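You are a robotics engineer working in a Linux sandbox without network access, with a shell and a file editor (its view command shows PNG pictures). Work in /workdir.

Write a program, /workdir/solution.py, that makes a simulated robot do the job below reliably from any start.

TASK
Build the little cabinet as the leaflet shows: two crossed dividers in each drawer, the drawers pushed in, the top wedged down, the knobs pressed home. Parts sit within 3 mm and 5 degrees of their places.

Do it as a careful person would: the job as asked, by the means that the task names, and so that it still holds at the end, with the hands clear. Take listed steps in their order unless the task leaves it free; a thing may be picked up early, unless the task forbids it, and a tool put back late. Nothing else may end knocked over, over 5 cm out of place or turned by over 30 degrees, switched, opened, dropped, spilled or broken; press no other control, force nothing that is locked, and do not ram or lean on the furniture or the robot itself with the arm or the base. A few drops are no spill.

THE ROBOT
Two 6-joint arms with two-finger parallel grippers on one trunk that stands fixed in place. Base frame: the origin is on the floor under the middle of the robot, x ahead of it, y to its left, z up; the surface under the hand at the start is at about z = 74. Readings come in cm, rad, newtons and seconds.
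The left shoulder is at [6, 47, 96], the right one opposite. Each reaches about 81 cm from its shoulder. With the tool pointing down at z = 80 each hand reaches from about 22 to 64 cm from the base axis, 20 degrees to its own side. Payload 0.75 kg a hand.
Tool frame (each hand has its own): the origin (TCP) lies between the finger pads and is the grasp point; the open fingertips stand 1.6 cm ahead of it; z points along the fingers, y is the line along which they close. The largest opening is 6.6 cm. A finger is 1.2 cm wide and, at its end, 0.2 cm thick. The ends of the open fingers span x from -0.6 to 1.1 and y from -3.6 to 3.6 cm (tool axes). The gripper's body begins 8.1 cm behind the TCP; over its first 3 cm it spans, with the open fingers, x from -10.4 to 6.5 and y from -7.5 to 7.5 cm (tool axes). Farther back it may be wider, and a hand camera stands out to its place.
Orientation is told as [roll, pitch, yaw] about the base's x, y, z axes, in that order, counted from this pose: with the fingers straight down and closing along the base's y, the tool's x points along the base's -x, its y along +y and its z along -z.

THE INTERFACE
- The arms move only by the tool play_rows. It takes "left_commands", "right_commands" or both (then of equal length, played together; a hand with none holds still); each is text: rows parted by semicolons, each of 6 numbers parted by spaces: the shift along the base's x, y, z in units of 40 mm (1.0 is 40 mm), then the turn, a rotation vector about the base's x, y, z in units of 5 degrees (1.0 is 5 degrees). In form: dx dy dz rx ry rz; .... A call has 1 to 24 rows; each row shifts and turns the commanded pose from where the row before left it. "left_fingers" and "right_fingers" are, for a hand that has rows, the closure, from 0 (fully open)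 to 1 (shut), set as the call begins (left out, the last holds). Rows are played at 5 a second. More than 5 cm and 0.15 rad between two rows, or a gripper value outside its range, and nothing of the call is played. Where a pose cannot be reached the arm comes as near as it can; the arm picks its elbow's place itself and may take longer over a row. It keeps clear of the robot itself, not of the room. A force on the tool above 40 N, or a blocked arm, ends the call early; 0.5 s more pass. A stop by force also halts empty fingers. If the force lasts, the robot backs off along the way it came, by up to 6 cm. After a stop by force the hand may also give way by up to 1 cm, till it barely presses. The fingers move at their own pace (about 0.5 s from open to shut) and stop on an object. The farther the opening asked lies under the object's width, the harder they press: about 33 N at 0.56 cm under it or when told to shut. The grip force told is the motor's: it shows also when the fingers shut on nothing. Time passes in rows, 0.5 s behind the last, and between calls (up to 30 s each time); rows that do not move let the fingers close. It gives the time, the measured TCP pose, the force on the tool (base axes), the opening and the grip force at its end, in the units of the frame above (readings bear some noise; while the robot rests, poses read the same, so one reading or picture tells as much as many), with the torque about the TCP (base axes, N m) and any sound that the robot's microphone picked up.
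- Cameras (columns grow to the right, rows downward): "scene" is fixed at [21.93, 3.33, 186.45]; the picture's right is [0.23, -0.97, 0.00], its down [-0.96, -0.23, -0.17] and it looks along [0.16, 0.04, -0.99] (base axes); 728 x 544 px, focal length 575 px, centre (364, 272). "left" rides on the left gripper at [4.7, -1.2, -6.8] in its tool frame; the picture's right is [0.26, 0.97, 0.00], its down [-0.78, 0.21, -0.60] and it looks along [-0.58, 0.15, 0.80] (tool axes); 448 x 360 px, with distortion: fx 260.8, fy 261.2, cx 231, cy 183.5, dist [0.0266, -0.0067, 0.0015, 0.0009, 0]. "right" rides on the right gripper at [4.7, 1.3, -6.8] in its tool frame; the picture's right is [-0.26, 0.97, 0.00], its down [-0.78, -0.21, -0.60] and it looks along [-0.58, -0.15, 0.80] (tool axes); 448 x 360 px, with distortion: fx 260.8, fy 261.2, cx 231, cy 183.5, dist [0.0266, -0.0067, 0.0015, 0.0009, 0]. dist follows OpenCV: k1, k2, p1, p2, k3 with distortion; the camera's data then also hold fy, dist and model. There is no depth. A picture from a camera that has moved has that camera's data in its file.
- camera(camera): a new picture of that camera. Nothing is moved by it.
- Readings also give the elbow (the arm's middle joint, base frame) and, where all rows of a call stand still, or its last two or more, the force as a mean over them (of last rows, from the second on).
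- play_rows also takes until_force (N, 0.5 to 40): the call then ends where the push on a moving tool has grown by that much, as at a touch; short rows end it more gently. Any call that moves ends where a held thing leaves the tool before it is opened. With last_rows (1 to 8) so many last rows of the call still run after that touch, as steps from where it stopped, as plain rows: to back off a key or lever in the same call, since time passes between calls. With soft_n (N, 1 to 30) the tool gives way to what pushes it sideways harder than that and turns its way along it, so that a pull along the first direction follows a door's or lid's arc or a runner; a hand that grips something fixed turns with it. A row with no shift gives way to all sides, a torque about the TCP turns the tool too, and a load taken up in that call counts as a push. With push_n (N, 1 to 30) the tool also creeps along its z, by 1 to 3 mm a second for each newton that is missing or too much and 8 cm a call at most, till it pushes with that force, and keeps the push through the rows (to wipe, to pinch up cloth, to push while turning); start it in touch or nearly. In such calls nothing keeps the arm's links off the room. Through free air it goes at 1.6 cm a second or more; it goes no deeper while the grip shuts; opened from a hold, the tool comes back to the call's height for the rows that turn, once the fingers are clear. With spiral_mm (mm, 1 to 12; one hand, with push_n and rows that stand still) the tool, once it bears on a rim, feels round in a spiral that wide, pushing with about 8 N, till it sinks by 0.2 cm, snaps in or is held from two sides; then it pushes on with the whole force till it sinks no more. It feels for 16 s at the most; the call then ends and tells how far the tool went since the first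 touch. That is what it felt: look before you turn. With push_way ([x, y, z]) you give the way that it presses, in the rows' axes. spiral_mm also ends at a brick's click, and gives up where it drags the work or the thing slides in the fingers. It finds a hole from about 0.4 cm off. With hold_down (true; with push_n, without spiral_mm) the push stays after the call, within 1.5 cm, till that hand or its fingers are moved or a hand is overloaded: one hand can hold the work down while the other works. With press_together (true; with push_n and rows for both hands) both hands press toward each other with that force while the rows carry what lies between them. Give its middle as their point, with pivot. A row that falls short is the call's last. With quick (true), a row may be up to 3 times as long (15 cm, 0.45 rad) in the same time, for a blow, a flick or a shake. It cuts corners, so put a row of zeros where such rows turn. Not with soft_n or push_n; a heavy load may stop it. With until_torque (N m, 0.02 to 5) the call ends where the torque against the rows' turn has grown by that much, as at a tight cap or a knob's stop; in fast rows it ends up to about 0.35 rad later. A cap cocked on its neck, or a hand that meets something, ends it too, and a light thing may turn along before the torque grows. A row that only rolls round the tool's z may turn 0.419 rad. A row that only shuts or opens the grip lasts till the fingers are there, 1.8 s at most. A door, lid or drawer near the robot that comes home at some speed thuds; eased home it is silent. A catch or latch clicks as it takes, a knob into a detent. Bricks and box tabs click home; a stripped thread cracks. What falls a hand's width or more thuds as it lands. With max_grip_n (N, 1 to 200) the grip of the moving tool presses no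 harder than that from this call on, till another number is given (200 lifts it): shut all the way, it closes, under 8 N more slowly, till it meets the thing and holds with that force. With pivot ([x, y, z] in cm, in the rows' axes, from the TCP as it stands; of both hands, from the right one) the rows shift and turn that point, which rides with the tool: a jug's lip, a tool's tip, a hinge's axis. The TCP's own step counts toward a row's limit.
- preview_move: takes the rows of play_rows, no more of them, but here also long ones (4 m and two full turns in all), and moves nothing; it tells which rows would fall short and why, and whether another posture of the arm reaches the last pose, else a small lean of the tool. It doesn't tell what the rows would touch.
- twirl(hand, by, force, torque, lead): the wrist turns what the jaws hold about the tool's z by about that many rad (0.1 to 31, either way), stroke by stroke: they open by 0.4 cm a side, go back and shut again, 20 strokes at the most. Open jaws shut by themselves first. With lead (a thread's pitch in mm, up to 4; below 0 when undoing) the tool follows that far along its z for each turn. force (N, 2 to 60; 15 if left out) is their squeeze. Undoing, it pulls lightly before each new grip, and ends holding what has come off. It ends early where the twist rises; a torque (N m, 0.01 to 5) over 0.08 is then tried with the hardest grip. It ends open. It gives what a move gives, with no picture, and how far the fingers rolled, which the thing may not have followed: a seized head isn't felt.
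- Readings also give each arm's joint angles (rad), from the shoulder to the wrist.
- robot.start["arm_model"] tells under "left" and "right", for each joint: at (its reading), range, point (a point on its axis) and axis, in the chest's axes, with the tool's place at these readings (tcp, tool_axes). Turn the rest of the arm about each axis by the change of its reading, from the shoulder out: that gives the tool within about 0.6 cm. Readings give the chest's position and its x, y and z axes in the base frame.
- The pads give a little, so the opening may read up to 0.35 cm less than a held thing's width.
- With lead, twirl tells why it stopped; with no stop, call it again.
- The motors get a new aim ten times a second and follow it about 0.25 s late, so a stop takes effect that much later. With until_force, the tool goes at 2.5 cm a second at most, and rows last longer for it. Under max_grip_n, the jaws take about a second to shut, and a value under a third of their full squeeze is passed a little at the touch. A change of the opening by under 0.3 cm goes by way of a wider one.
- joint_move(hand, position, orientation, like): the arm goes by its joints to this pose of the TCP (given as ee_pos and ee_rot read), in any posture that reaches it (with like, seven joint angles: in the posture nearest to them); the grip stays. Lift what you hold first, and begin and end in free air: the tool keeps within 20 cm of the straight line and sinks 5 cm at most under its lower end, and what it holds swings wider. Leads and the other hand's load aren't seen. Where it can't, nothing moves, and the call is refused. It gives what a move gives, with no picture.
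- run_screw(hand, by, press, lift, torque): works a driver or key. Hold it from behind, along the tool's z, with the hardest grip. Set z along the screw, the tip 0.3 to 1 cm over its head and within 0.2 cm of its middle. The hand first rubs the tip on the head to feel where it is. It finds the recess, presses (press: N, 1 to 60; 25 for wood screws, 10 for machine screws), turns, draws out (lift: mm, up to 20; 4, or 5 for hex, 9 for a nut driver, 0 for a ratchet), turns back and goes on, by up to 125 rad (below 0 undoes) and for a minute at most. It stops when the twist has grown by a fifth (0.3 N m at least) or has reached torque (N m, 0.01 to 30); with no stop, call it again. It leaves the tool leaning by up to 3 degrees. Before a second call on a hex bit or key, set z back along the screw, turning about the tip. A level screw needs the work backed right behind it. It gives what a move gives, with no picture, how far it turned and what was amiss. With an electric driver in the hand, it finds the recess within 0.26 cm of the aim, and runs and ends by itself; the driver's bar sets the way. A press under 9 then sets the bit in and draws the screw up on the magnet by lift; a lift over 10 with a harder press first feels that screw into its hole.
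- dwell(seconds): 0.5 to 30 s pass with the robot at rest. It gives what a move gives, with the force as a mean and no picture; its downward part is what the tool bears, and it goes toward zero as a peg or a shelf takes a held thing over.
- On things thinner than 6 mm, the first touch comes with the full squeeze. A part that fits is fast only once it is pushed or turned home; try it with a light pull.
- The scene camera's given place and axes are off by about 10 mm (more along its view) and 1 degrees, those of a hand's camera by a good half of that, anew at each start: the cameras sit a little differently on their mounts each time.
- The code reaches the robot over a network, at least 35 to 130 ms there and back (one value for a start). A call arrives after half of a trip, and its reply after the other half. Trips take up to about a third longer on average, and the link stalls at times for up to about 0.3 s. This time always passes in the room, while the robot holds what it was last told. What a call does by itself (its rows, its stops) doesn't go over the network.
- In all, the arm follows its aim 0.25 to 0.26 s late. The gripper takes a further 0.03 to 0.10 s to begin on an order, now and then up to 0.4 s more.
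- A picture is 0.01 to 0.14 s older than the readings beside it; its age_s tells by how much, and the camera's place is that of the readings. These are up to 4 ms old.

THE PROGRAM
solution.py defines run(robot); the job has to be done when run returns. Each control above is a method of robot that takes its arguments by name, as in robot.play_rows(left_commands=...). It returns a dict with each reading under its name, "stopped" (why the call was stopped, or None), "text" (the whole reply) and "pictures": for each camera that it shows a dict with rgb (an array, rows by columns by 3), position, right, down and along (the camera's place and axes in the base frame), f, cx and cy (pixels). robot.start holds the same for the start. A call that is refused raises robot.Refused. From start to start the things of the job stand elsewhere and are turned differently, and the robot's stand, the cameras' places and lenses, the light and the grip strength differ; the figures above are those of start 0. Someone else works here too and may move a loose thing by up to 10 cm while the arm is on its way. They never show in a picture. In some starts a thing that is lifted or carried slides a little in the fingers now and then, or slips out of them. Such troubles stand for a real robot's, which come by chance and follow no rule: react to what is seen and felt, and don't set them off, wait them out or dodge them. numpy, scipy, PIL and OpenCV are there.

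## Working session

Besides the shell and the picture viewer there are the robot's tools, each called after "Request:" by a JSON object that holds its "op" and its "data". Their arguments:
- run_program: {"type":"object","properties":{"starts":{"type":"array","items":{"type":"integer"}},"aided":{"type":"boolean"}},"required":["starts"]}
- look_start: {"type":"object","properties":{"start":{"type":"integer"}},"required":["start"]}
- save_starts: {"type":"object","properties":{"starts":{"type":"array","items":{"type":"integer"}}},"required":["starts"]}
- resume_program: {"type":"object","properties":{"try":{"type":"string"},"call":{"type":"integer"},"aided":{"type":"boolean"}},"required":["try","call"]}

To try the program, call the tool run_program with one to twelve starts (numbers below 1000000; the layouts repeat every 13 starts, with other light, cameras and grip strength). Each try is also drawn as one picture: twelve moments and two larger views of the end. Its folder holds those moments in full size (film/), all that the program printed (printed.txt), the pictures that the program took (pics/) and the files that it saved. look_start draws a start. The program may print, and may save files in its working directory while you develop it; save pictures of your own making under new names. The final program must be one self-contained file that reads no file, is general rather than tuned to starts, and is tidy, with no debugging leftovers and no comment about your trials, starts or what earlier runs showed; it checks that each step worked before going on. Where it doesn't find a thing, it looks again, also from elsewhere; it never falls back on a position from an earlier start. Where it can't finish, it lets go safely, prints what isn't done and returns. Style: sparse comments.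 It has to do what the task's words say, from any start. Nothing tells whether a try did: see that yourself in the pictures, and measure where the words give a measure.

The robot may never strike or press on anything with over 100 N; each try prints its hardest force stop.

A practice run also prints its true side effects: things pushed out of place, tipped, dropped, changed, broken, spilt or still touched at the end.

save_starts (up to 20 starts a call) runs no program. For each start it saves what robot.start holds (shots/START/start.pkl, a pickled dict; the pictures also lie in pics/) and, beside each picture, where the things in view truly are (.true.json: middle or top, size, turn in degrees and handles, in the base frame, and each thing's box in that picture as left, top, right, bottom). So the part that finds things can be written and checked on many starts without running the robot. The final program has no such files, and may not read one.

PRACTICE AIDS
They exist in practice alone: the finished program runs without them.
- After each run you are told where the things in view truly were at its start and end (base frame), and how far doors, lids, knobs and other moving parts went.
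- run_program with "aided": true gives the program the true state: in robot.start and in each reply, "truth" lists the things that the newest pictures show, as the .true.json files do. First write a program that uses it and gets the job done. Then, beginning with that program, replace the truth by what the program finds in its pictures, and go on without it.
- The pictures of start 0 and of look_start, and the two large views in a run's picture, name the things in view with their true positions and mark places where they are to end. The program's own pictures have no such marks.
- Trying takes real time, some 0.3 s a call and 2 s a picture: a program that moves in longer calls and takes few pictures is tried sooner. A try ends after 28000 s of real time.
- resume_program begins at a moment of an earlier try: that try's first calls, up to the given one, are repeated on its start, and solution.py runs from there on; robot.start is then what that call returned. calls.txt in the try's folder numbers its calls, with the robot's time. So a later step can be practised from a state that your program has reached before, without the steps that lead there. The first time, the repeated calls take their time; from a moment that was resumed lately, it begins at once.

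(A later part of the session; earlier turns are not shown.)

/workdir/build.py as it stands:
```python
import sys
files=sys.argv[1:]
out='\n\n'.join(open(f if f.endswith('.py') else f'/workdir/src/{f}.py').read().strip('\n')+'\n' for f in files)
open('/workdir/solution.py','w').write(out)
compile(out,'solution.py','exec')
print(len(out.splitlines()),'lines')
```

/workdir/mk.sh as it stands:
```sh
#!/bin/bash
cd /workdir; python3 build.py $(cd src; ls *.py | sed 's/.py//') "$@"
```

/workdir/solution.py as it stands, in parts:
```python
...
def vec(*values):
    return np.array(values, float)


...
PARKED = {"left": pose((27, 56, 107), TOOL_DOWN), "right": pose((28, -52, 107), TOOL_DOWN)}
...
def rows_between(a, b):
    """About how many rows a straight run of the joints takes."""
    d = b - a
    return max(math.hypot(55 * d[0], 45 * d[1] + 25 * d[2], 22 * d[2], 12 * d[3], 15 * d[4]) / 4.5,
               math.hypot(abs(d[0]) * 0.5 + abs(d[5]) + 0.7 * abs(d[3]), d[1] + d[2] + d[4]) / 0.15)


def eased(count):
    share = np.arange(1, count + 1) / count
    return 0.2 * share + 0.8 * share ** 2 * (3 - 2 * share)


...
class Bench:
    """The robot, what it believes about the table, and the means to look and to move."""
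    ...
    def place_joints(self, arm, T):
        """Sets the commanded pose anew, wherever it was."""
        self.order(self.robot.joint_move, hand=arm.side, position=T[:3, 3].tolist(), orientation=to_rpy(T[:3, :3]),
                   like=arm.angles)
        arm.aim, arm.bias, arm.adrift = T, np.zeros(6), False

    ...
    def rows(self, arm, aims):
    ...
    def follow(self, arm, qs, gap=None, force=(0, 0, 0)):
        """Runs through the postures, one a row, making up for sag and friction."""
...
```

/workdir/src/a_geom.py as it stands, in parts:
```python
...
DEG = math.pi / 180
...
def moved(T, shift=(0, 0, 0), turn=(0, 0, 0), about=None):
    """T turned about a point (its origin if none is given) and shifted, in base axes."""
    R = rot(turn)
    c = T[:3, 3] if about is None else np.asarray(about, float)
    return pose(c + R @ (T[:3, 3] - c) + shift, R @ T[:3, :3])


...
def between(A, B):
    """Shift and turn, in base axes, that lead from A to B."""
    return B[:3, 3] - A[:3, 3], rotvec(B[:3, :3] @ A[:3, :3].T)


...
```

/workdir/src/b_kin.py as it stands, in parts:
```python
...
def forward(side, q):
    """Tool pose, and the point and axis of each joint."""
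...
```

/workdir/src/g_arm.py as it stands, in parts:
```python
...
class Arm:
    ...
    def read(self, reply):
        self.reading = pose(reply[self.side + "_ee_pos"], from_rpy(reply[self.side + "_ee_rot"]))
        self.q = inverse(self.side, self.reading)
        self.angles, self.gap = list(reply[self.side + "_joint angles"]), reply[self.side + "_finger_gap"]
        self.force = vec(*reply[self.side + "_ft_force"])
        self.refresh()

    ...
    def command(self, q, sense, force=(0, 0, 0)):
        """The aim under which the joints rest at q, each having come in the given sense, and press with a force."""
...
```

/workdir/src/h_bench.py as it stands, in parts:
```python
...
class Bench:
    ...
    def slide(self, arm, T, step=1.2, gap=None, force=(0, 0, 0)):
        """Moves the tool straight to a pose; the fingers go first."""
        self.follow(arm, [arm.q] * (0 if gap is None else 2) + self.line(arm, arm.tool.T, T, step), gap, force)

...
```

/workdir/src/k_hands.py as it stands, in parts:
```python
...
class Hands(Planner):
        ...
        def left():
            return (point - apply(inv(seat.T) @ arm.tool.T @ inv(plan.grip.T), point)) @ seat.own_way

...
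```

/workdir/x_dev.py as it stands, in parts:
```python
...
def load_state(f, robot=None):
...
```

```bash
cd /workdir; grep -v ' look ' runs/045_start31/log.txt | cut -c1-170 | awk '/===== wedge1/,0' | grep -v "lag \|in hand\|bear F" | head -70; grep "SITE" runs/045_start31/log.txt runs/045_start56/log.txt
```

```text
  870 c556  ===== wedge1
  870 c557  GRASP wedge left cost 1.73 lean 36 short 1.2 tip [-1.5   0.    0.54] z [ 0.59  0.   -0.81] x [ 0.81 -0.    0.59]
  880 c561    closed gap 1.08 grip 22.8 off mm [ 0.14 -0.    0.81]
  915 c585  FACE wedge left cost 1.44 tip [-2.39  0.    0.49] z [ 0.87  0.   -0.5 ] x [-0.  1. -0.] strength 25
  930 c596  ===== wedge-1
  930 c597  HANDY wedge [63.18 -4.3  74.65] [-0. -0.  1.]
  930 c597  GRASP wedge right cost 10.63 lean 35 short 0.0 tip [-1.5   0.    0.53] z [ 0.57  0.   -0.82] x [-0.82  0.   -0.57]
  943 c603    closed gap 1.11 grip 23.2 off mm [ 1.02 -0.    1.2 ]
  952 c609  GRASP wedge right cost 10.63 lean 35 short 0.0 tip [-1.5   0.    0.53] z [ 0.57  0.   -0.82] x [-0.82  0.   -0.57]
  953 c611  RECOVER False the wedge has been moved [0.02, 4.01]
  968 c619  HANDY wedge [64.3  -3.98 74.64] [-0.  0.  1.]
  968 c619  HANDY done False
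  968 c619  SHOVE wedge [64.3  -3.98 74.64]
  968 c619  RECOVER True no grip brings the wedge to its place [0.02, 6.6]
 1003 c631  HANDY wedge [64.29 -4.23 74.65] [-0.  0.  1.]
 1003 c631  HANDY done False
 1003 c631  SHOVE wedge [64.29 -4.23 74.65]
 1003 c631  RECOVER False no grip brings the wedge to its place [6.57, 6.6]
 1034 c640  HANDY wedge [64.31 -4.22 74.65] [-0.  0.  1.]
 1034 c640  HANDY done False
 1034 c640  SHOVE wedge [64.31 -4.22 74.65]
 1034 c640  RECOVER True no grip brings the wedge to its place [6.57, 6.6]
 1065 c649  HANDY wedge [64.26 -4.22 74.65] [-0.  0.  1.]
 1065 c649  HANDY done False
 1065 c649  SHOVE wedge [64.26 -4.22 74.65]
 1065 c649  RECOVER False no grip brings the wedge to its place [6.57, 6.6]
 1096 c658  HANDY wedge [64.27 -4.23 74.65] [-0.  0.  1.]
 1096 c658  HANDY done False
 1096 c658  SHOVE wedge [64.27 -4.23 74.65]
 1096 c658  RECOVER True no grip brings the wedge to its place [6.57, 6.6]
 1126 c667  HANDY wedge [64.27 -4.22 74.65] [-0.  0.  1.]
 1126 c667  HANDY done False
 1126 c667  SHOVE wedge [64.27 -4.22 74.65]
 1126 c667  RECOVER False no grip brings the wedge to its place [6.57, 6.6]
 1157 c676  HANDY wedge [64.3  -4.23 74.65] [-0.  0.  1.]
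 1157 c676  HANDY done False
 1157 c676  SHOVE wedge [64.3  -4.23 74.65]
 1157 c676  TROUBLE no grip brings the wedge to its place [6.57, 6.6]
 1157 c676  ===== knob0
 1165 c679  HANDY knob [ 49.11 -24.3   75.49] [-1. -0.  0.]
 1165 c679  GRASP knob right cost 0.58 lean 25 short 0.0 tip [-0.85  0.23 -0.  ] z [ 0.91  0.42 -0.  ] x [-0.42  0.91 -0.  ]
 1203 c693  RECOVER False the fingers missed the knob [6.57, 3.17]
 1218 c698  HANDY knob [ 49.09 -24.25  75.49] [-1.  0. -0.]
 1218 c698  GRASP knob right cost 0.57 lean 25 short 0.0 tip [-0.85  0.   -0.23] z [ 0.91  0.   -0.42] x [-0.42  0.   -0.91]
 1264 c713  RECOVER True the fingers missed the knob [6.57, 3.2]
 1274 c717  HANDY knob [ 49.12 -24.27  75.49] [-1.  0.  0.]
 1274 c717  GRASP knob right cost 0.71 lean 35 short 0.0 tip [-0.9   0.   -0.32] z [ 0.82  0.   -0.57] x [-0.57  0.   -0.82]
 1316 c732  RECOVER False the fingers missed the knob [6.57, 3.19]
 1326 c736  HANDY knob [ 49.12 -24.26  75.5 ] [-1.  0. -0.]
 1326 c736  GRASP knob right cost 0.48 lean 25 short 0.0 tip [-0.85 -0.23 -0.  ] z [ 0.91 -0.42 -0.  ] x [-0.42 -0.91 -0.  ]
 1372 c751  RECOVER True the fingers missed the knob [6.57, 3.18]
 1382 c755  HANDY knob [ 49.12 -24.27  75.5 ] [-1.  0.  0.]
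 1382 c755  GRASP knob right cost 0.48 lean 25 short 0.0 tip [-0.85 -0.23 -0.  ] z [ 0.91 -0.42 -0.  ] x [-0.42 -0.91 -0.  ]
 1438 c770  RECOVER False the fingers missed the knob [6.57, 3.17]
 1448 c774  HANDY knob [ 49.14 -24.27  75.5 ] [-1.  0. -0.]
 1448 c774  GRASP knob right cost 0.50 lean 25 short 0.0 tip [-0.85  0.   -0.23] z [ 0.91  0.   -0.42] x [-0.42  0.   -0.91]
 1488 c789  RECOVER True the fingers missed the knob [6.57, 3.22]
 1498 c793  HANDY knob [ 49.15 -24.28  75.51] [-1.  0. -0.]
 1498 c793  GRASP knob right cost 0.52 lean 25 short 0.0 tip [-0.85  0.   -0.23] z [ 0.91  0.   -0.42] x [-0.42  0.   -0.91]
 1540 c808  RECOVER False the fingers missed the knob [6.57, 3.21]
 1550 c812  HANDY knob [ 49.15 -24.28  75.5 ] [-1.  0.  0.]
 1550 c812  GRASP knob right cost 0.96 lean 25 short 0.0 tip [-0.85 -0.2  -0.12] z [ 0.91 -0.37 -0.21] x [-0.42 -0.78 -0.45]
 1593 c827  TROUBLE the fingers missed the knob [6.57, 3.2]
 1593 c827  ===== knob1
 1593 c828  GRASP knob right cost 3.47 lean 45 short 0.0 tip [-0.96  0.19 -0.34] z [ 0.71  0.35 -0.61] x [-0.71  0.35 -0.61]
 1615 c842  RECOVER False the fingers missed the knob [6.57, 3.21]
 1625 c846  GRASP knob right cost 3.89 lean 45 short 0.0 tip [-0.96  0.19 -0.34] z [ 0.71  0.35 -0.61] x [-0.71  0.35 -0.61]
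 1652 c861  RECOVER True the fingers missed the knob [6.57, 3.22]
 1662 c865  GRASP knob right cost 4.34 lean 33 short 0.0 tip [-0.9   0.22 -0.22] z [ 0.82  0.41 -0.41] x [-0.57  0.58 -0.58]
 1676 c872    closed gap 2.09 grip 22.5 off mm [ 2.91 -0.    2.84]
runs/045_start31/log.txt:   78 c35   SITE [44.  9.] 0 26s
runs/045_start56/log.txt:   79 c35   SITE [42.  8.] 0 26s
```

```bash
cd /workdir; cut -c1-170 runs/045_start31/log.txt | awk '/===== wedge-1/,/c619  HANDY done/' ; cut -c1-170 runs/045_start31/log.txt | awk '/===== knob0/,/c713/'; sed -n '679,694p' runs/045_start31/calls.txt | tr '\n' ';'; cat src/i_survey.py
```

```text
  930 c596  ===== wedge-1
  930 c597   look 171S 0.2s drawer 0.38(0.5) drawer 0.89(0.5) drawer 0.87(0.5) top 0.74(0.5) foot 0.77(0.5) right_si 0.91(0.5)
  930 c597  HANDY wedge [63.18 -4.3  74.65] [-0. -0.  1.]
  930 c597  GRASP wedge right cost 10.63 lean 35 short 0.0 tip [-1.5   0.    0.53] z [ 0.57  0.   -0.82] x [-0.82  0.   -0.57]
  939 c600   look 172R 0.0s 
  943 c603    closed gap 1.11 grip 23.2 off mm [ 1.02 -0.    1.2 ]
  945 c605   look 173R 0.1s 
  945 c605     in hand SLID mm [-0.23 -0.01 -0.43] deg [-0.02 28.74  0.01] gap 1.11 wedge 
  952 c609  GRASP wedge right cost 10.63 lean 35 short 0.0 tip [-1.5   0.    0.53] z [ 0.57  0.   -0.82] x [-0.82  0.   -0.57]
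  953 c611   look 174R 0.1s wedge 0.39(0.0)
  953 c611   look 175R 0.3s wedge 0.46(0.0)
  953 c611   look 176R 0.1s panel_ra 0.99(1.0) wedge 0.80(20.4)
  953 c611  RECOVER False the wedge has been moved [0.02, 4.01]
  963 c615   look 177S 0.1s drawer 0.50(0.1)
  968 c619   look 178R 0.0s 
  968 c619   look 179R 0.0s 
  968 c619  HANDY wedge [64.3  -3.98 74.64] [-0.  0.  1.]
  968 c619  HANDY done False
 1157 c676  ===== knob0
 1157 c677   look 206S 0.1s 
 1165 c679   look 207R 0.1s 
 1165 c679   look 208R 0.1s 
 1165 c679  HANDY knob [ 49.11 -24.3   75.49] [-1. -0.  0.]
 1165 c679  GRASP knob right cost 0.58 lean 25 short 0.0 tip [-0.85  0.23 -0.  ] z [ 0.91  0.42 -0.  ] x [-0.42  0.91 -0.  ]
 1184 c681   look 209R 0.0s knob 0.83(0.9)
 1187 c683   look 210R 0.0s 
 1190 c685   look 211R 0.1s 
 1203 c693  RECOVER False the fingers missed the knob [6.57, 3.17]
 1213 c696   look 212S 0.2s 
 1218 c698   look 213R 0.2s 
 1218 c698   look 214R 0.1s 
 1218 c698  HANDY knob [ 49.09 -24.25  75.49] [-1.  0. -0.]
 1218 c698  GRASP knob right cost 0.57 lean 25 short 0.0 tip [-0.85  0.   -0.23] z [ 0.91  0.   -0.42] x [-0.42  0.   -0.91]
 1245 c701   look 215R 0.0s 
 1248 c703   look 216R 0.1s 
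 1251 c705   look 217R 0.1s 
 1264 c713  RECOVER True the fingers missed the knob [6.57, 3.2]
679 1164.8 s camera;680 1183.7 s play_rows;681 1183.8 s camera;682 1186.7 s play_rows;683 1186.8 s camera;684 1189.6 s play_rows;685 1189.7 s camera;686 1192.6 s play_rows;687 1194.6 s play_rows;688 1195.3 s play_rows;689 1196.2 s play_rows;690 1197.0 s play_rows;691 1199.0 s play_rows;692 1200.6 s play_rows;693 1203.0 s play_rows;694 1208.0 s play_rows;NAMES = {FOOT: "foot", TOP: "top", DRAWER: "drawer", SIDES[1]: "left side", SIDES[-1]: "right side", BACK: "back",
         LONG_DIVIDER: "long divider", SHORT_DIVIDER: "short divider", WEDGE: "wedge", KNOB: "knob",
         PANEL_RACK: "panel rack", DIVIDER_RACK: "divider rack", KNOB_BLOCK: "block"}
QUARTER = math.pi / 2
STATIONS = [{side: forward(side, vec(swing * sign, lean, bend, 0, 1.6, 0))[0] for side, (swing, lean, bend) in (
    (outer, (0.18, 0.3, 1.0)), (inner, (-1.15, 0.6, 0.65))) for sign in [np.sign(SHOULDER[side][1])]}
    for outer, inner in itertools.permutations(SHOULDER)] + [PARKED]
# The ways in which the small parts lie, the usual one first.
RESTS = {WEDGE: [resting(WEDGE, turn) for turn in (np.zeros(3), EX * QUARTER, -EX * QUARTER,
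                                                   rotvec(rot(EY * 0.098) @ rot(EX * math.pi)))],
         KNOB: [resting(KNOB, EY * turn) for turn in (QUARTER, 0, 0.385, -QUARTER)]}


def part(shape, local=None, parent=None):
    return Frame(resting(shape) if local is None else local, parent, shape, NAMES[shape])


def panel_rack():
    rack = part(PANEL_RACK)
    return [rack, part(SIDES[1], pose((0, 6, 2.2)), rack), part(SIDES[-1], pose((0, -1.02, 2.2)), rack),
            part(BACK, moved(flat(0, -6.02, 0.55, -QUARTER), turn=0.037 * EX), rack)]


def divider_rack():
    rack = part(DIVIDER_RACK)
    return [rack] + [part(shape, slot, rack) for slot, shape in SLOTS]


def toppled(thing):
    return thing.T[2, :3] @ RESTS[thing.shape][0][2, :3] < 0.9


def middle_of(thing):
    return apply(thing.T, thing.shape.middle)


class Survey(Bench):
    """Finds the parts and learns the errors of the cameras and the arms."""

    def all_of(self, *shapes):
        return [thing for thing in self.things if thing.shape in shapes]

    def the(self, shape):
        return self.all_of(shape)[0]

    def find_mounts(self):
        for arm in self.arms:
            view = View(self.robot.start["pictures"][arm.side], arm.camera)
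            Fit([view], arm.fingers, arm.fingers, [arm.camera], spread((0.5, 0.5, 0.9), 0.007), 3).search(4, 4000)

    def spot(self, view, members, yaws, besides=(), count=4):
        """Puts an assembly where the scene picture shows it; tells how well it matches there."""
        root, results = members[0], []
        root.local = rest = resting(root.shape)
        known = [thing for thing in self.things if thing not in members] + list(besides)
        for T in flat_places(view, members, np.array(yaws) * DEG, count, known):
            root.local = T @ rest
            fit = Fit([view], members, members + known, [root], lying(root.T, 0.6, 0.06), 3).refine((4, 3, 2))
            results.append((fit.score, fit.overall(), root.local))
        _, match, root.local = max(results, key=lambda result: result[0])
        return match

    def spot_plates(self, view):
        """The top and the foot have one outline, so both ways of telling them apart are tried."""
        results = []
        for shapes in ((TOP, FOOT), (FOOT, TOP)):
            first, second = plates = [part(shape) for shape in shapes]
            match = self.spot(view, [first], range(0, 180, 5)) + self.spot(view, [second], range(0, 180, 5), [first])
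            results.append((match, plates))
        return max(results, key=lambda result: result[0])[1]

    def whole_table(self):
        """A scene view pieced together from pictures with the arms in several places; it leaves them parked."""
        images, weights = [], []
        for k, stations in enumerate(STATIONS):
            for side, T in stations.items():
                self.place_joints(getattr(self, side), T)
            view = self.view()
            clear = cv2.distanceTransform(np.uint8(~silhouette(view, view.blockers)), cv2.DIST_L2, 3)
            images.append(view.rgb), weights.append(np.exp(clear.clip(0, 50) / 3 + k)[..., None])
        rgb = np.sum(np.multiply(images, weights), 0) / np.sum(weights, 0)
        return View({**self.robot.start["pictures"]["scene"], "rgb": rgb.round().astype(np.uint8)}, self.scene_camera)

    def find_large_parts(self, view):
        """Finds them all anew, and corrects the camera's pose by them; tells how well each then matches."""
        def keep(root, *members):
            self.add(root, lying(root.T, 6, 0.2, 0.02, 0.002))
            for member in members:
                self.add(member, spread(0.07, (0.015, 0.03 if member.shape is BACK else 0.01, 0.01)))
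        self.things.clear()
        self.belief.reset(self.scene_camera, spread((0.8, 0.8, 1.3), 0.015))
        for drawer in (part(DRAWER) for _ in range(3)):
            self.spot(view, [drawer], range(0, 360, 5))
            keep(drawer)
        for plate in self.spot_plates(view):
            keep(plate)
        for members in (panel_rack(), divider_rack(), [part(KNOB_BLOCK)]):
            self.spot(view, members, range(-20, 21, 5))
            keep(*members)
        return self.learn([view], near=True)

    def find_again(self, view, root, match):
        """Searches a scene picture for a better place of a large part; tells how well it then matches."""
        members, before = [root] + [thing for thing in self.things if thing.parent and thing.root is root], root.local
        found = self.spot(view, members, yaw_of(before) / DEG + np.arange(-45, 46, 5))
        if found < max(0.65, match + 0.08) or norm(root.place - before[:3, 3]) > 20:
            root.local = before
            return match
        self.belief.reset(root, lying(root.T, 0.3, 0.03, 0.02, 0.002))
        self.learn([view], near=True)
        return found

    def astray(self, matches, limit):
        """The large parts on the table that do not match the pictures."""
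        return [thing for thing, share in matches.items()
                if share < limit and thing.parent is None and thing.shape not in (*RESTS, *BOARDS) and thing not in self.lost]

    def check_scene(self):
        """Looks at the whole table and finds anew what has been moved; tells whether all was found."""
        matches = self.look(None)
        return all([self.find_again(self.views[0], thing, matches[thing]) > 0.55 for thing in self.astray(matches, 0.7)])

    def map_table(self, view):
        self.table, leaflet = table_and_leaflet(view, self.things)
        self.fixtures[1:] = [Frame(np.eye(4), None, leaflet)] if leaflet else []

    def candidates(self, view):
        """What may be a wedge or a knob in the view, the plainest first."""
        return [part(shape, flat(*place, 0, yaw or 0) @ RESTS[shape][0])
                for place, yaw in dark_spots(view, self.things, self.table) for shape in [KNOB if yaw is None else WEDGE]]

    def note_small_parts(self, view):
        """Notes what may be loose wedges and knobs; of those noted before, it keeps what the view does not show."""
        found = self.candidates(view)
        hidden = [spot for spot in self.spots if not view.sees(middle_of(spot)[None], self.things, 2)[0]
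                  and all(norm(middle_of(spot) - middle_of(other)) > 2.5 for other in found)]
        self.spots = (hidden + found)[:5 - len(self.all_of(WEDGE, KNOB))]

    def darkness(self, thing, view):
        """The share of a small part's place in the view that is as dark as such a part."""
        points = apply(thing.T, 0.4 * thing.shape.middle + 0.6 * thing.shape.skin(0.4))
        points = points[view.sees(points, [other for other in self.things if other is not thing])]
        columns, rows = view.project(points).astype(int).T
        return np.mean(view.image[rows, columns, 1] < 75) if len(points) > 10 else 0.0

    def recognise(self, view, place):
        """The small part that a close view shows about a place, or None."""
        def merit(fit, odds):
            return fit.score * odds * self.darkness(fit.shown[0], view)
        fits = []
        for shape, rests in RESTS.items():
            for k, rest in enumerate(rests):
                for yaw in range(0, 360, 360 if abs(rest[2, 0]) > 0.9 else 30):
                    thing = part(shape, flat(*place[:2], 0, yaw * DEG) @ rest)
                    fit = Fit([view], [thing], self.things + [thing], [thing], lying(thing.T, 0.6, 0.15, 0.05, 0.015), 2.5)
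                    for twist in fit.guesses(1, 600):
                        fit.step_by(twist)
                        fits.append((fit.refine((4, 2)), 1.0 if k else 1.08))
        fits.sort(key=lambda entry: -merit(*entry))
        fits = [(fit.search(2, 600), odds) for fit, odds in fits[:6]]
        for fit, _ in sorted(fits, key=lambda entry: -merit(*entry)):
            thing, = fit.shown
            if fit.overall() > (0.55 if thing.shape is KNOB else 0.68) and self.darkness(thing, view) > 0.7:
                return thing
        return None

    def identify(self, spot):
        """Looks at a spot closely; gives the part that lies there, or None."""
        point, thing = middle_of(spot), None
        for arm in sorted(self.arms, key=lambda arm: norm(point - SHOULDER[arm.side])):
            across = spot.T[:3, 1] * (spot.shape is WEDGE)
            if arm.held is None and self.observe(arm, [spot], point, 15, lambda along: abs(along @ across) - 4 * abs(along[2] + 0.75)):
                self.look(arm)
                thing = self.recognise(self.views[0], point)
                if thing:
                    self.add(thing, lying(thing.T, 0.3, 0.05, 0.02, 0.002))
                    self.learn(self.views, near=True)
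                    break
        self.spots.remove(spot)
        return thing

    def find_fallen(self, thing, point):
        """Searches about a point for a large part that may lie in any way; gives the seat that it has dropped into, if any."""
        known, seats = [other for other in self.things if other.root is not thing], list(filter(None, (thing.home, thing.seat)))
        arm = min(self.arms, key=lambda arm: (arm.held is not None, norm(point - SHOULDER[arm.side])))
        side, thinnest = self.rng.normal(size=3), (thing.shape.high - thing.shape.low).argmin()
        self.look(None)
        views = [self.views[0].frozen(self.fixtures[1:])]
        for subjects, distance, liking in (([], 14, lambda along: along @ side - 5 * abs(along[2] + 0.85)),
                                           ([thing], 9, lambda along: 2 * abs(along @ thing.T[:3, thinnest]) - along @ side / 2)):
            if self.observe(arm, subjects, middle_of(thing) if subjects else point, distance + 1.6 * thing.shape.radius, liking):
                self.look(arm)
                views.append(self.views[0].frozen(self.fixtures[1:]))
            match, thing.local = Fall(views, thing.shape, point, known, self.table, self.rng).best(thing.T, seats)
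            self.belief.reset(thing, spread(0.2, 0.04))
        if match < 0.6:
            raise Trouble(f"the fallen {thing.name} is not to be seen")
        corners, play = thing.shape.corners, 0.45 + 0.07 * thing.shape.high[2] * (EX + EY)
        return next((seat for seat in seats if seat.parent and np.all(np.abs(
            np.sort(apply(inv(seat.T) @ thing.T, corners), 0) - np.sort(corners, 0)) < play)), None)

    def overviews(self):
        """Views of the table: from the scene camera with the arms in several places, then from the hands."""
        for stations in reversed(STATIONS):
            for side, T in stations.items():
                self.park(getattr(self, side), T)
            self.check_scene()
            yield self.views[0]
        for x, y in itertools.product((35, 58), (-38, -14, 10, 34)):
            arm, bent = self.left if y > 0 else self.right, self.rng.normal(-4 * EZ, 1.5)
            if self.observe(arm, [], vec(x, y, TABLE) + (EX + EY) * self.rng.normal(0, 3, 3), 32, bent.dot):
                self.look(arm)
                yield self.views[0]

    def find_small_part(self, shape):
        """Searches the table till a loose wedge or knob is known."""
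        views = self.overviews()
        while all(thing.parent for thing in self.all_of(shape)):
            if self.spots:
                self.identify(min(self.spots, key=lambda spot: spot.shape is not shape))
            elif view := next(views, None):
                self.note_small_parts(view)
            else:
                raise Trouble(f"no {NAMES[shape]} is to be seen")

    def vantages(self, arm, point, distance):
        """Postures from which the hand's camera looks at the point, and the camera's pose at each."""
        for heading, lean, roll in itertools.product(range(0, 360, 30), (0, 22, 44, 66), (0, 60, 180, 300)):
            if lean or not roll:
                T = pose(R=tool_axes(heading * DEG, lean * DEG, roll * DEG))
                camera = T @ arm.camera.local
                T[:3, 3] = point - distance * camera[:3, 2] - camera[:3, 3]
                q = arm.solve(T) if camera[2, 2] < -0.15 else None
                if q is not None:
                    yield q, T @ arm.camera.local

    def observe(self, arm, subjects, point, distance=17.0, liking=lambda along: 0.0):
        """Brings a hand's camera to where it sees most of the subjects' edges near the point."""
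        near = [t for t in self.obstacles([arm.tool]) + self.other(arm).body
                if norm(middle_of(t) - point) < distance + t.shape.radius + 5]
        options = [(0.5 * strain(q[None]) + 0.02 * rows_between(arm.q, q) - liking(camera[:3, 2]) + extra, q, camera[:3, 3])
                   for scale, extra in ((1, 0), (1.4, 0.5), (2, 1.5)) for q, camera in self.vantages(arm, point, scale * distance)]
        rated = []
        for cost, q, eye in sorted(options, key=lambda option: option[0]):
            if len(rated) < 14 and self.clearance(arm, [q], None if arm.held else OPEN, self.cargo(arm))[0] > 1.5:
                for subject in subjects:
                    points = apply(subject.T, subject.shape.samples(apply(inv(subject.T), eye), 0.04)[0])
                    points = points[np.linalg.norm(points - point, axis=1) < 0.55 * distance]
                    for thing in near:
                        points = points[~thing.shape.hides(apply(inv(thing.T), eye), apply(inv(thing.T), points))]
                    cost -= math.log(len(points) + 1) / len(subjects)
                rated.append((cost, q))
        for _, q in sorted(rated, key=lambda option: option[0])[:3]:
            path = self.route(arm, q, None if arm.held else OPEN)
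            if path:
                self.run_along(arm, path, None if arm.held else OPEN)
                return True
        return False

    def find_arm_errors(self):
        """Looks at the parts from several sides with each hand."""
        foot, top, rack, dividers = map(self.the, (FOOT, TOP, PANEL_RACK, DIVIDER_RACK))
        drawers = sorted(self.all_of(DRAWER), key=lambda drawer: drawer.place[0])
        tours = {self.right: ((top, 20, 60), (foot, 80, 45), (rack, -20, 45), (top, 120, 70), (rack, 40, 70)),
                 self.left: ((drawers[1], -20, 60), (foot, -80, 45), (dividers, 20, 45), (drawers[0], -120, 70),
                             (drawers[2], -40, 70))}
        for arm, tour in tours.items():
            good = 0
            for thing, heading, dip in tour:
                wanted = rot(EZ * heading * DEG) @ rot(EY * dip * DEG) @ EX
                if self.observe(arm, [thing], thing.place + EZ * (8 if thing is rack else 1), 27 if good < 2 else 22,
                                lambda along: 6 * along @ wanted):
                    good += self.look(arm).get(thing, 0) > 0.5
            self.park(arm)
            if good < 3:
                raise Trouble(f"the {arm.side} hand's camera does not find the parts")
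```

```bash
cd /workdir; cat > t82.py <<'E'
exec(open('dev.py').read())
def show(run,ns,side):
  for n in ns:
    j=load_state(f'runs/{run}/k{n:03d}.pkl'); a=getattr(j,side)
    exp=forward(side,a.command(a.q,0))[0]; s,t=between(exp,a.aim)
    print(n,side,'q',a.q,'ang',np.round(a.angles,2),'aim-exp',s,np.round(t/DEG,1),'pos',a.tool.place,'F',a.force)
show('045_start31',[172,173,174,177,178,179,181,205,206,207,209,210,211,212,213,215,216,217],'right')
print()
show('045_start40',[190,195,200,204,205,206,207,208,209,210,213,214,215,219,220],'left')
E
OMP_NUM_THREADS=1 python3 t82.py
```

```text
172 right q [ 0.65  0.97  0.99 -0.06  0.62  0.08] ang [ 0.65  0.97  0.    0.99 -0.06  0.62  0.08] aim-exp [-0.16 -0.44 -1.36] [-0.8  1.  -0.1] pos [59.24 -6.69 80.54] F [-0.2 -0.5  0.7]
173 right q [ 0.65  1.12  0.74 -0.04  0.71  0.06] ang [ 0.65  1.12  0.    0.74 -0.04  0.71  0.06] aim-exp [-0.02  0.13  0.59] [-0.2 -0.2  0.4] pos [60.9  -4.75 78.91] F [ 7.5  5.9 -2.1]
174 right q [ 0.65  1.23  0.5  -0.12  0.98  0.12] ang [ 0.65  1.23  0.    0.49 -0.12  0.98  0.13] aim-exp [-2.87  0.3   2.  ] [ 6.4 -3.8  4.3] pos [61.27 -6.19 78.52] F [1.9 1.  1.4]
177 right q [ 0.65  1.22  0.51 -0.12  0.97  0.13] ang [ 0.65  1.23  0.    0.5  -0.12  0.98  0.13] aim-exp [-34.35 -45.52  27.1 ] [ -5.   30.8 -32.7] pos [60.98 -6.3  78.2 ] F [2.5 1.6 0.6]
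178 right q [0.59 1.22 0.39 0.15 1.17 0.24] ang [0.59 1.23 0.   0.39 0.15 1.18 0.24] aim-exp [ 2.76 -2.39  3.54] [ 68.4  78.8 -95.3] pos [59.8  -6.46 81.12] F [-2.5 -0.4  0.6]
179 right q [0.59 1.22 0.39 0.15 1.17 0.24] ang [0.59 1.23 0.   0.39 0.15 1.18 0.24] aim-exp [ 2.76 -2.39  3.54] [ 68.4  78.8 -95.3] pos [59.68 -6.51 81.15] F [-2.5 -0.4  0.6]
181 right q [ 0.33  0.17  2.02 -3.1   0.01  0.87] ang [ 0.33  0.17  0.    2.02 -2.99  0.01  0.75] aim-exp [-27.55 -21.9    9.78] [  58.6   43.3 -132.9] pos [ 53.55 -30.38  95.51] F [ 3.3  1.2 -0.3]
205 right q [0.52 0.97 0.96 1.09 0.57 1.2 ] ang [0.52 0.97 0.   0.96 1.09 0.57 1.19] aim-exp [ 0.36 -5.47 -2.91] [ 21.3  24.9 -15.9] pos [62.02 -3.9  87.65] F [-1.9 -1.8  0.5]
206 right q [0.52 0.97 0.96 1.09 0.57 1.2 ] ang [0.52 0.97 0.   0.96 1.09 0.57 1.19] aim-exp [ 0.36 -5.47 -2.91] [ 21.3  24.9 -15.9] pos [62.02 -3.9  87.65] F [-1.9 -1.8  0.5]
207 right q [ 0.7   0.7   1.33 -0.17  1.12  0.68] ang [ 0.7   0.7   0.    1.33 -0.17  1.13  0.68] aim-exp [ 0.23 -5.66 -1.62] [  6.6   4.6 -34.5] pos [ 46.02 -16.02  81.99] F [4.1 4.1 0. ]
209 right q [0.42 0.61 1.46 0.34 1.04 1.18] ang [0.42 0.61 0.   1.46 0.34 1.04 1.18] aim-exp [ 0.49 -5.9  -1.62] [  7.1  12.2 -33.9] pos [ 48.68 -21.25  83.52] F [ 4.8  2.1 -2.6]
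210 right q [0.42 0.61 1.47 0.33 1.04 1.19] ang [0.42 0.61 0.   1.47 0.33 1.04 1.19] aim-exp [ 0.48 -5.89 -1.67] [  7.5  12.3 -33.9] pos [ 48.57 -21.2   83.57] F [ 4.8  1.9 -1.2]
211 right q [0.42 0.6  1.46 0.33 1.04 1.19] ang [0.42 0.6  0.   1.46 0.33 1.04 1.19] aim-exp [ 0.33 -5.99 -1.9 ] [  7.3  12.5 -33.9] pos [ 48.71 -21.08  83.8 ] F [ 4.3  1.8 -0.6]
212 right q [ 0.05 -0.55  1.97 -0.02  1.61 -0.54] ang [ 0.05 -0.55  0.    1.97 -0.02  1.62 -0.55] aim-exp [ 0.36 -5.75 -2.17] [  2.1   9.3 -34.1] pos [ 27.37 -45.99 109.29] F [1.8 1.3 1.8]
213 right q [ 0.32  0.6   1.59  0.56  1.02 -1.62] ang [ 0.32  0.6   0.    1.59  0.56  1.02 -1.62] aim-exp [ 0.35 -5.1  -2.89] [-12.   18.5 -26.9] pos [ 47.38 -23.5   81.82] F [-4.3 -1.6  0.3]
215 right q [0.42 0.57 1.5  0.34 1.02 1.22] ang [0.42 0.57 0.   1.5  0.34 1.02 1.22] aim-exp [ 0.52 -5.63 -2.68] [  7.5  12.9 -32.3] pos [ 48.54 -21.48  84.57] F [-4.1 -1.7 -0.1]
216 right q [0.41 0.6  1.48 0.35 1.02 1.21] ang [0.41 0.6  0.   1.48 0.35 1.02 1.21] aim-exp [-0.01 -5.7  -3.08] [  6.6  13.5 -32.5] pos [ 48.72 -21.5   83.8 ] F [ 1.1 -0.6  0.8]
217 right q [0.41 0.59 1.49 0.34 1.02 1.22] ang [0.41 0.59 0.   1.48 0.34 1.02 1.22] aim-exp [ 0.21 -5.52 -1.91] [  7.5  12.4 -32.2] pos [ 48.81 -21.6   83.81] F [ 4.9  2.9 -1.9]

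190 left q [-1.41  0.46  1.51  0.88  1.17 -0.74] ang [ 1.41  0.46  0.    1.51 -0.88  1.17  0.74] aim-exp [ 0.05 -0.01 -0.41] [ 0.8 -0.   0.2] pos [28.18  1.31 94.29] F [-0.1  1.   0.6]
195 left q [-1.41  0.46  1.51  0.88  1.17 -0.74] ang [ 1.41  0.46  0.    1.51 -0.88  1.17  0.74] aim-exp [ 0.06 -0.02 -0.21] [ 0.8 -0.2  0.2] pos [28.16  1.32 94.09] F [ 0.3  0.9 -0.7]
200 left q [ 0.4  -0.43  1.97  0.04  1.61  0.37] ang [-0.4  -0.43  0.    1.97 -0.04  1.61 -0.37] aim-exp [-0.22  0.08  0.3 ] [ 0.1 -0.5  0. ] pos [ 26.97  55.89 106.61] F [2.1 0.2 1.9]
204 left q [-0.82  0.75  0.86 -0.19  1.64  1.15] ang [ 0.82  0.75  0.    0.85  0.19  1.64 -1.15] aim-exp [-0.01  0.21  0.29] [-0.4 -0.3 -0.3] pos [39.07  5.43 93.75] F [ 5.1 -5.5  0.2]
205 left q [-0.83  0.75  0.79 -0.19  1.71  1.14] ang [ 0.83  0.76  0.    0.78  0.18  1.71 -1.14] aim-exp [-0.04 -0.09 -0.31] [-0.2  0.1  0.2] pos [38.99  5.44 95.4 ] F [-0.3  1.   0.4]
206 left q [-1.36  0.71  1.86  1.59  0.92 -2.49] ang [ 1.36  0.71  0.    1.87 -1.59  0.92  2.49] aim-exp [-0.41 -1.45 -1.03] [ 0.4 -0.5  0.5] pos [31.94  4.87 79.51] F [-0.3  2.9  2.1]
207 left q [-1.37  0.71  1.86  1.59  0.93 -2.49] ang [ 1.36  0.71  0.    1.86 -1.59  0.92  2.49] aim-exp [-0.32 -1.32 -1.02] [ 0.6 -0.5  0.4] pos [31.84  4.74 79.46] F [-0.3  2.4  0.8]
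208 left q [ 0.43 -0.4   1.91  0.03  1.63  0.42] ang [-0.43 -0.39  0.    1.91 -0.03  1.63 -0.42] aim-exp [-0.67 -0.69 -0.24] [ 1.  -1.   1.1] pos [ 27.69  56.8  107.58] F [ 0.5 -0.1 -0.6]
209 left q [ 0.41 -0.44  1.95  0.04  1.61  0.4 ] ang [-0.41 -0.44  0.    1.95 -0.04  1.61 -0.4 ] aim-exp [0.03 0.02 0.  ] [ 0.1 -0.   0.1] pos [ 27.25  56.02 107.36] F [-1.  -0.8 -0.5]
210 left q [-1.17  0.45  1.84  0.47  0.58 -1.01] ang [ 1.17  0.45  0.    1.84 -0.47  0.58  1.  ] aim-exp [ 0.35 -0.03 -0.42] [-0.   0.2  0.3] pos [29.17  5.53 82.18] F [-0.9  2.2  1.8]
213 left q [-1.37  0.73  1.81  1.53  0.94 -2.42] ang [ 1.37  0.73  0.    1.81 -1.52  0.94  2.42] aim-exp [-0.5  -0.67 -0.72] [-1.5 -0.9 -0.9] pos [31.9   4.12 79.31] F [-1.4  2.2  2.3]
214 left q [-1.37  0.73  1.81  1.53  0.94 -2.43] ang [ 1.37  0.73  0.    1.81 -1.53  0.94  2.42] aim-exp [-0.38 -0.58 -0.65] [-1.4 -1.  -0.7] pos [31.78  4.03 79.22] F [-0.7  1.5  1.2]
215 left q [ 0.39 -0.37  1.9   0.11  1.66  0.37] ang [-0.39 -0.37  0.    1.9  -0.11  1.66 -0.38] aim-exp [-0.61 -1.25 -0.14] [-2.5 -4.6  0.4] pos [ 27.58  57.36 107.41] F [ 0.7  1.2 -0.8]
219 left q [-1.36  0.72  1.82  1.51  0.93 -2.32] ang [ 1.36  0.72  0.    1.82 -1.51  0.93  2.31] aim-exp [-0.91 -0.86 -1.1 ] [-6.  -1.2 -0.4] pos [32.25  4.87 79.25] F [ 0.8 -0.5  1.6]
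220 left q [-1.36  0.72  1.82  1.51  0.93 -2.31] ang [ 1.36  0.72  0.    1.82 -1.51  0.93  2.31] aim-exp [-0.79 -0.89 -0.96] [-6.2 -1.3 -0.3] pos [32.14  4.91 79.11] F [ 0.8 -0.5  2.2]
```

```bash
cd /workdir; cat > x6.py <<'E'
def run(robot):
    np.set_printoptions(precision=2, suppress=True, linewidth=200)
    b = Bench(robot); L, R = b.arms
    texts = []
    take = b.take
    def spy(reply):
        odd = [l for l in reply['text'].splitlines() if not l.startswith(('left_', 'right_', 'chest', 'time'))]
        if odd: print('   TEXT', odd)
        texts.append(reply); return take(reply)
    b.take = spy
    def rep(a, tag):
        s, t = between(forward(a.side, a.command(a.q, 0))[0], a.aim); print(tag, 'q', a.q, 'off', s, t / DEG, 't', texts[-1]['time'])
    b.place_joints(R, PARKED['right']); b.place_joints(L, forward('left', vec(-1.2, .01, 2.16, .16, 1.48, -1.73))[0]); rep(L, 'start')
    print(sorted(texts[-1].keys()))
    W = [L.q, vec(-1.29, .54, 2.08, 1.69, .9, -2.56), vec(-1.36, .62, 2.02, 1.63, .92, -2.54), vec(-1.37, .71, 1.86, 1.59, .93, -2.49)]
    for k in range(3):
        qs = [W[k] + (W[k + 1] - W[k]) * s for s in eased(2 + int(1.3 * rows_between(W[k], W[k + 1])))]
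        keep = L.aim; rows = b.rows(L, [L.command(q, 0) for q in qs]); L.aim = keep
        print('PREVIEW', len(rows), robot.preview_move(left_commands=';'.join(rows[:24]))['text'][:600])
        b.follow(L, qs); rep(L, 'way %d' % k)
    b.place_joints(L, forward('left', L.command(W[3], 0))[0]); rep(L, 'anchored')
    b.place_joints(R, forward('right', vec(-0.3, 1.0, 0.6, 0, 0.4, 0))[0]); rep(R, 'R')
    for q1, q2 in ((1.15, .45), (1.26, .35), (1.15, .45), (1.0, 0.6)):
        try: b.follow(R, list(np.linspace(R.q, vec(-0.3, q1, q2, 0, 0.4, 0), 5))); rep(R, 'R %s' % q1)
        except Trouble as e: print(e)
E
cp solution.py sol_dev_045.py; ./mk.sh x6.py; tail -3 solution.py
```

```text
3005 lines
    for q1, q2 in ((1.15, .45), (1.26, .35), (1.15, .45), (1.0, 0.6)):
        try: b.follow(R, list(np.linspace(R.q, vec(-0.3, q1, q2, 0, 0.4, 0), 5))); rep(R, 'R %s' % q1)
        except Trouble as e: print(e)
```

Request:
{"op": "run_program", "data": {"starts": [40]}}

```text
start 40: the program ran to its end; ended at 20 s after 14 calls; force stops 0; side effects: none; picture: runs/046_start40/film.png
truly, at the start (base frame, cm): cabinet foot middle [41.8, 2.0, 75.1], turned -177.0 degrees; cabinet side middle [56.3, -12.9, 83.7], turned -90.0 degrees; cabinet side middle [56.3, -19.1, 83.7], turned -90.0 degrees; cabinet back middle [56.3, -24.7, 81.0], turned 0.0 degrees; cabinet top middle [38.8, -18.2, 76.0], turned -98.0 degrees; tusk wedge middle [31.4, -32.4, 74.6], turned 164.0 degrees; tusk wedge middle [51.1, -43.8, 74.6], turned 157.0 degrees; drawer box middle [38.2, 20.7, 75.8], turned -93.0 degrees; long divider middle [35.6, 39.0, 76.1], turned -90.0 degrees; short divider middle [40.0, 39.0, 76.1], turned -90.0 degrees; drawer box middle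 [50.8, 20.2, 75.8], turned -83.0 degrees; long divider middle [44.6, 39.0, 76.1], turned -90.0 degrees; short divider middle [49.0, 39.0, 76.1], turned -90.0 degrees; drawer box middle [63.2, 22.5, 75.8], turned -90.0 degrees; long divider middle [53.6, 39.0, 76.1], turned -90.0 degrees; short divider middle [58.0, 39.0, 76.1], turned -90.0 degrees
truly, at the end (base frame, cm): cabinet foot middle [41.8, 2.0, 75.1], turned -177.0 degrees; cabinet side middle [56.3, -12.9, 83.7], turned -90.0 degrees; cabinet side middle [56.3, -19.1, 83.7], turned -90.0 degrees; cabinet back middle [56.3, -24.7, 81.0], turned 0.0 degrees; cabinet top middle [38.8, -18.2, 76.0], turned -98.0 degrees; tusk wedge middle [31.4, -32.4, 74.6], turned 164.0 degrees; tusk wedge middle [51.1, -43.8, 74.6], turned 157.0 degrees; drawer box middle [38.2, 20.7, 75.8], turned -93.0 degrees; long divider middle [35.6, 39.0, 76.1], turned -90.0 degrees; short divider middle [40.0, 39.0, 76.1], turned -90.0 degrees; drawer box middle [50.8, 20.2, 75.8], turned -83.0 degrees; long divider middle [44.6, 39.0, 76.1], turned -90.0 degrees; short divider middle [49.0, 39.0, 76.1], turned -90.0 degrees; drawer box middle [63.2, 22.5, 75.8], turned -90.0 degrees; long divider middle [53.6, 39.0, 76.1], turned -90.0 degrees; short divider middle [58.0, 39.0, 76.1], turned -90.0 degrees
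start q [-1.2   0.03  2.16  0.16  1.48 -1.72] off [-0.13  0.1   0.02] [-0.18 -0.27 -0.06] t 3.6
['chest axes', 'chest position', 'left_ee_pos', 'left_ee_rot', 'left_elbow', 'left_finger_gap', 'left_ft_force', 'left_ft_torque', 'left_gripper_force', 'left_joint angles', 'pictures', 'right_ee_pos', 'right_ee_rot', 'right_elbow', 'right_finger_gap', 'right_ft_force', 'right_ft_torque', 'right_gripper_force', 'right_joint angles', 'stopped', 'text', 'time']
PREVIEW 19 every row is in reach
   TEXT ["left joints allow a turn about the tool's z of: [1.92, -0.349]"]
way 0 q [-1.29  0.54  2.08  1.69  0.91 -2.57] off [-0.25 -0.29 -0.42] [ 0.24  0.46 -0.62] t 8.1
PREVIEW 3 every row is in reach
   TEXT ["left joints allow a turn about the tool's z of: [1.571, -0.524]"]
way 1 q [-1.36  0.62  2.02  1.63  0.92 -2.54] off [-0.18 -0.24 -0.4 ] [ 0.57  0.11 -0.39] t 9.3
PREVIEW 3 every row is in reach
   TEXT ["left joints allow a turn about the tool's z of: [1.571, -0.524]"]
way 2 q [-1.37  0.71  1.86  1.58  0.93 -2.48] off [-0.16 -0.24 -0.55] [ 0.4   0.04 -0.43] t 10.5
anchored q [-1.37  0.71  1.86  1.6   0.93 -2.49] off [ 0.06  0.12 -0.14] [0.15 0.26 0.24] t 11.3
R q [-0.3   1.01  0.62 -0.    0.41 -0.  ] off [ 0.07 -0.31 -0.93] [ 0.21  0.22 -0.25] t 13.7
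   TEXT ["right joints allow a turn about the tool's z of: [2.967, -2.967]"]
R 1.15 q [-0.3   1.14  0.47 -0.    0.39  0.01] off [ 0.06 -0.32 -0.93] [ 0.3   0.36 -0.24] t 15.2
   TEXT ["right joints allow a turn about the tool's z of: [2.967, -2.967]"]
R 1.26 q [-0.3   1.22  0.42  0.    0.36 -0.  ] off [-0.02 -0.45 -1.37] [ 0.27  1.23 -0.28] t 16.8
   TEXT ["right joints allow a turn about the tool's z of: [2.967, -2.967]"]
R 1.15 q [-0.3   1.16  0.43 -0.01  0.42  0.01] off [-0.25 -0.37  1.17] [-0.23 -0.75 -0.25] t 18.5
   TEXT ["right joints allow a turn about the tool's z of: [2.967, -2.967]"]
R 1.0 q [-0.3   1.    0.59  0.    0.4  -0.  ] off [-0.19 -0.27  0.58] [-0.21 -0.46 -0.2 ] t 20.2
```

```bash
cd /workdir; cat > t83.py <<'E'
exec(open('dev.py').read())
for n in (205,206,213,219):
    j=load_state(f'runs/045_start40/k{n}.pkl'); print(n,len(j.left.trail),[np.round(q,2).tolist() for q in j.left.trail[-6:]],j.left.q, 'R',j.right.q)
E
OMP_NUM_THREADS=1 python3 t83.py
```

```text
205 75 [[-1.51, 0.4, 1.45, 0.84, 1.32, -0.7], [-1.41, 0.46, 1.51, 0.88, 1.17, -0.74], [0.4, -0.43, 1.97, 0.04, 1.61, 0.37], [-0.35, 0.73, 1.86, -1.14, 1.3, 1.49], [-0.35, 0.31, 1.82, -1.07, 1.49, 1.06], [-0.82, 0.75, 0.72, -0.19, 1.77, 1.12]] [-0.83  0.75  0.79 -0.19  1.71  1.14] R [ 1.39  0.98  1.13 -1.05  1.3   2.05]
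206 78 [[-0.35, 0.73, 1.86, -1.14, 1.3, 1.49], [-0.35, 0.31, 1.82, -1.07, 1.49, 1.06], [-0.82, 0.75, 0.72, -0.19, 1.77, 1.12], [-0.83, 0.76, 0.78, -0.19, 1.71, 1.14], [-1.2, 0.01, 2.16, 0.16, 1.48, -1.73], [-1.29, 0.54, 2.08, 1.69, 0.9, -2.56]] [-1.36  0.71  1.86  1.59  0.92 -2.49] R [-0.22 -0.41  1.93  0.02  1.66 -0.22]
213 88 [[-1.2, 0.29, 1.87, 0.42, 0.7, -0.96], [0.38, -0.33, 1.87, 0.09, 1.61, 0.23], [0.41, -0.44, 1.95, 0.04, 1.61, 0.4], [-1.2, 0.29, 1.87, 0.42, 0.7, -0.96], [-1.17, 0.45, 1.84, 0.47, 0.58, -1.01], [-1.17, 0.3, 1.84, 0.47, 0.73, -1.01]] [-1.37  0.73  1.81  1.53  0.94 -2.42] R [-0.21 -0.41  1.94  0.01  1.65 -0.21]
219 97 [[0.39, -0.37, 1.9, 0.11, 1.66, 0.37], [-1.19, 0.33, 1.62, 0.45, 1.07, -0.35], [0.35, -0.31, 1.85, 0.19, 1.71, 0.28], [0.4, -0.44, 1.95, 0.04, 1.61, 0.39], [-1.19, 0.33, 1.62, 0.45, 1.07, -0.35], [-1.19, 0.5, 1.73, 0.55, 0.83, -0.51]] [-1.36  0.72  1.82  1.51  0.93 -2.32] R [-0.21 -0.42  1.95  0.    1.65 -0.2 ]
```

```bash
cd /workdir; cat > x6.py <<'E'
def run(robot):
    np.set_printoptions(precision=2, suppress=True, linewidth=200)
    b = Bench(robot); L, R = b.arms
    texts = []
    take = b.take
    def spy(reply):
        odd = [l for l in reply['text'].splitlines() if not l.startswith(('left_', 'right_', 'chest', 'time')) and 'allow a turn' not in l]
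        if odd: print('   TEXT', odd)
        texts.append(reply); return take(reply)
    b.take = spy
    def rep(a, tag):
        s, t = between(forward(a.side, a.command(a.q, 0))[0], a.aim); print(tag, 'q', a.q, 'off', s, t / DEG, 't', texts[-1]['time'])
    b.place_joints(R, PARKED['right']); b.place_joints(L, forward('left', vec(-1.29, .54, 2.08, 1.69, .9, -2.56))[0]); rep(L, 'start')
    g = vec(-1.37, .71, 1.86, 1.59, .93, -2.49)
    b.place_joints(L, forward('left', L.command(g, 0))[0]); rep(L, 'anchored')
    print('wrist', forward('left', L.command(g, 0))[1][3])
    for d in ('0 -0.1 0', '0 0 -0.1', '-0.1 0 0'):
        print('PREVIEW', d, robot.preview_move(left_commands=';'.join([d + ' 0 0 0'] * 20))['text'][:400])
    T = L.tool.T
    for k in (1, 2):
        b.slide(L, moved(T, k * vec(-0.4, -1.4, -0.5)), 0.4); rep(L, 'in')
    b.slide(L, moved(T, vec(0, 1, 4)), 0.4); rep(L, 'out')
    b.place_joints(R, forward('right', vec(-0.3, 1.0, 0.6, 0, 0.4, 0))[0]); rep(R, 'R')
    for q1, q2 in ((1.35, .3), (1.0, 0.6)):
        try: b.follow(R, list(np.linspace(R.q, vec(-0.3, q1, q2, 0, 0.4, 0), 8))); rep(R, 'R %s' % q1)
        except Trouble as e: print(e)
E
./mk.sh x6.py
```

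```text
3006 lines
```

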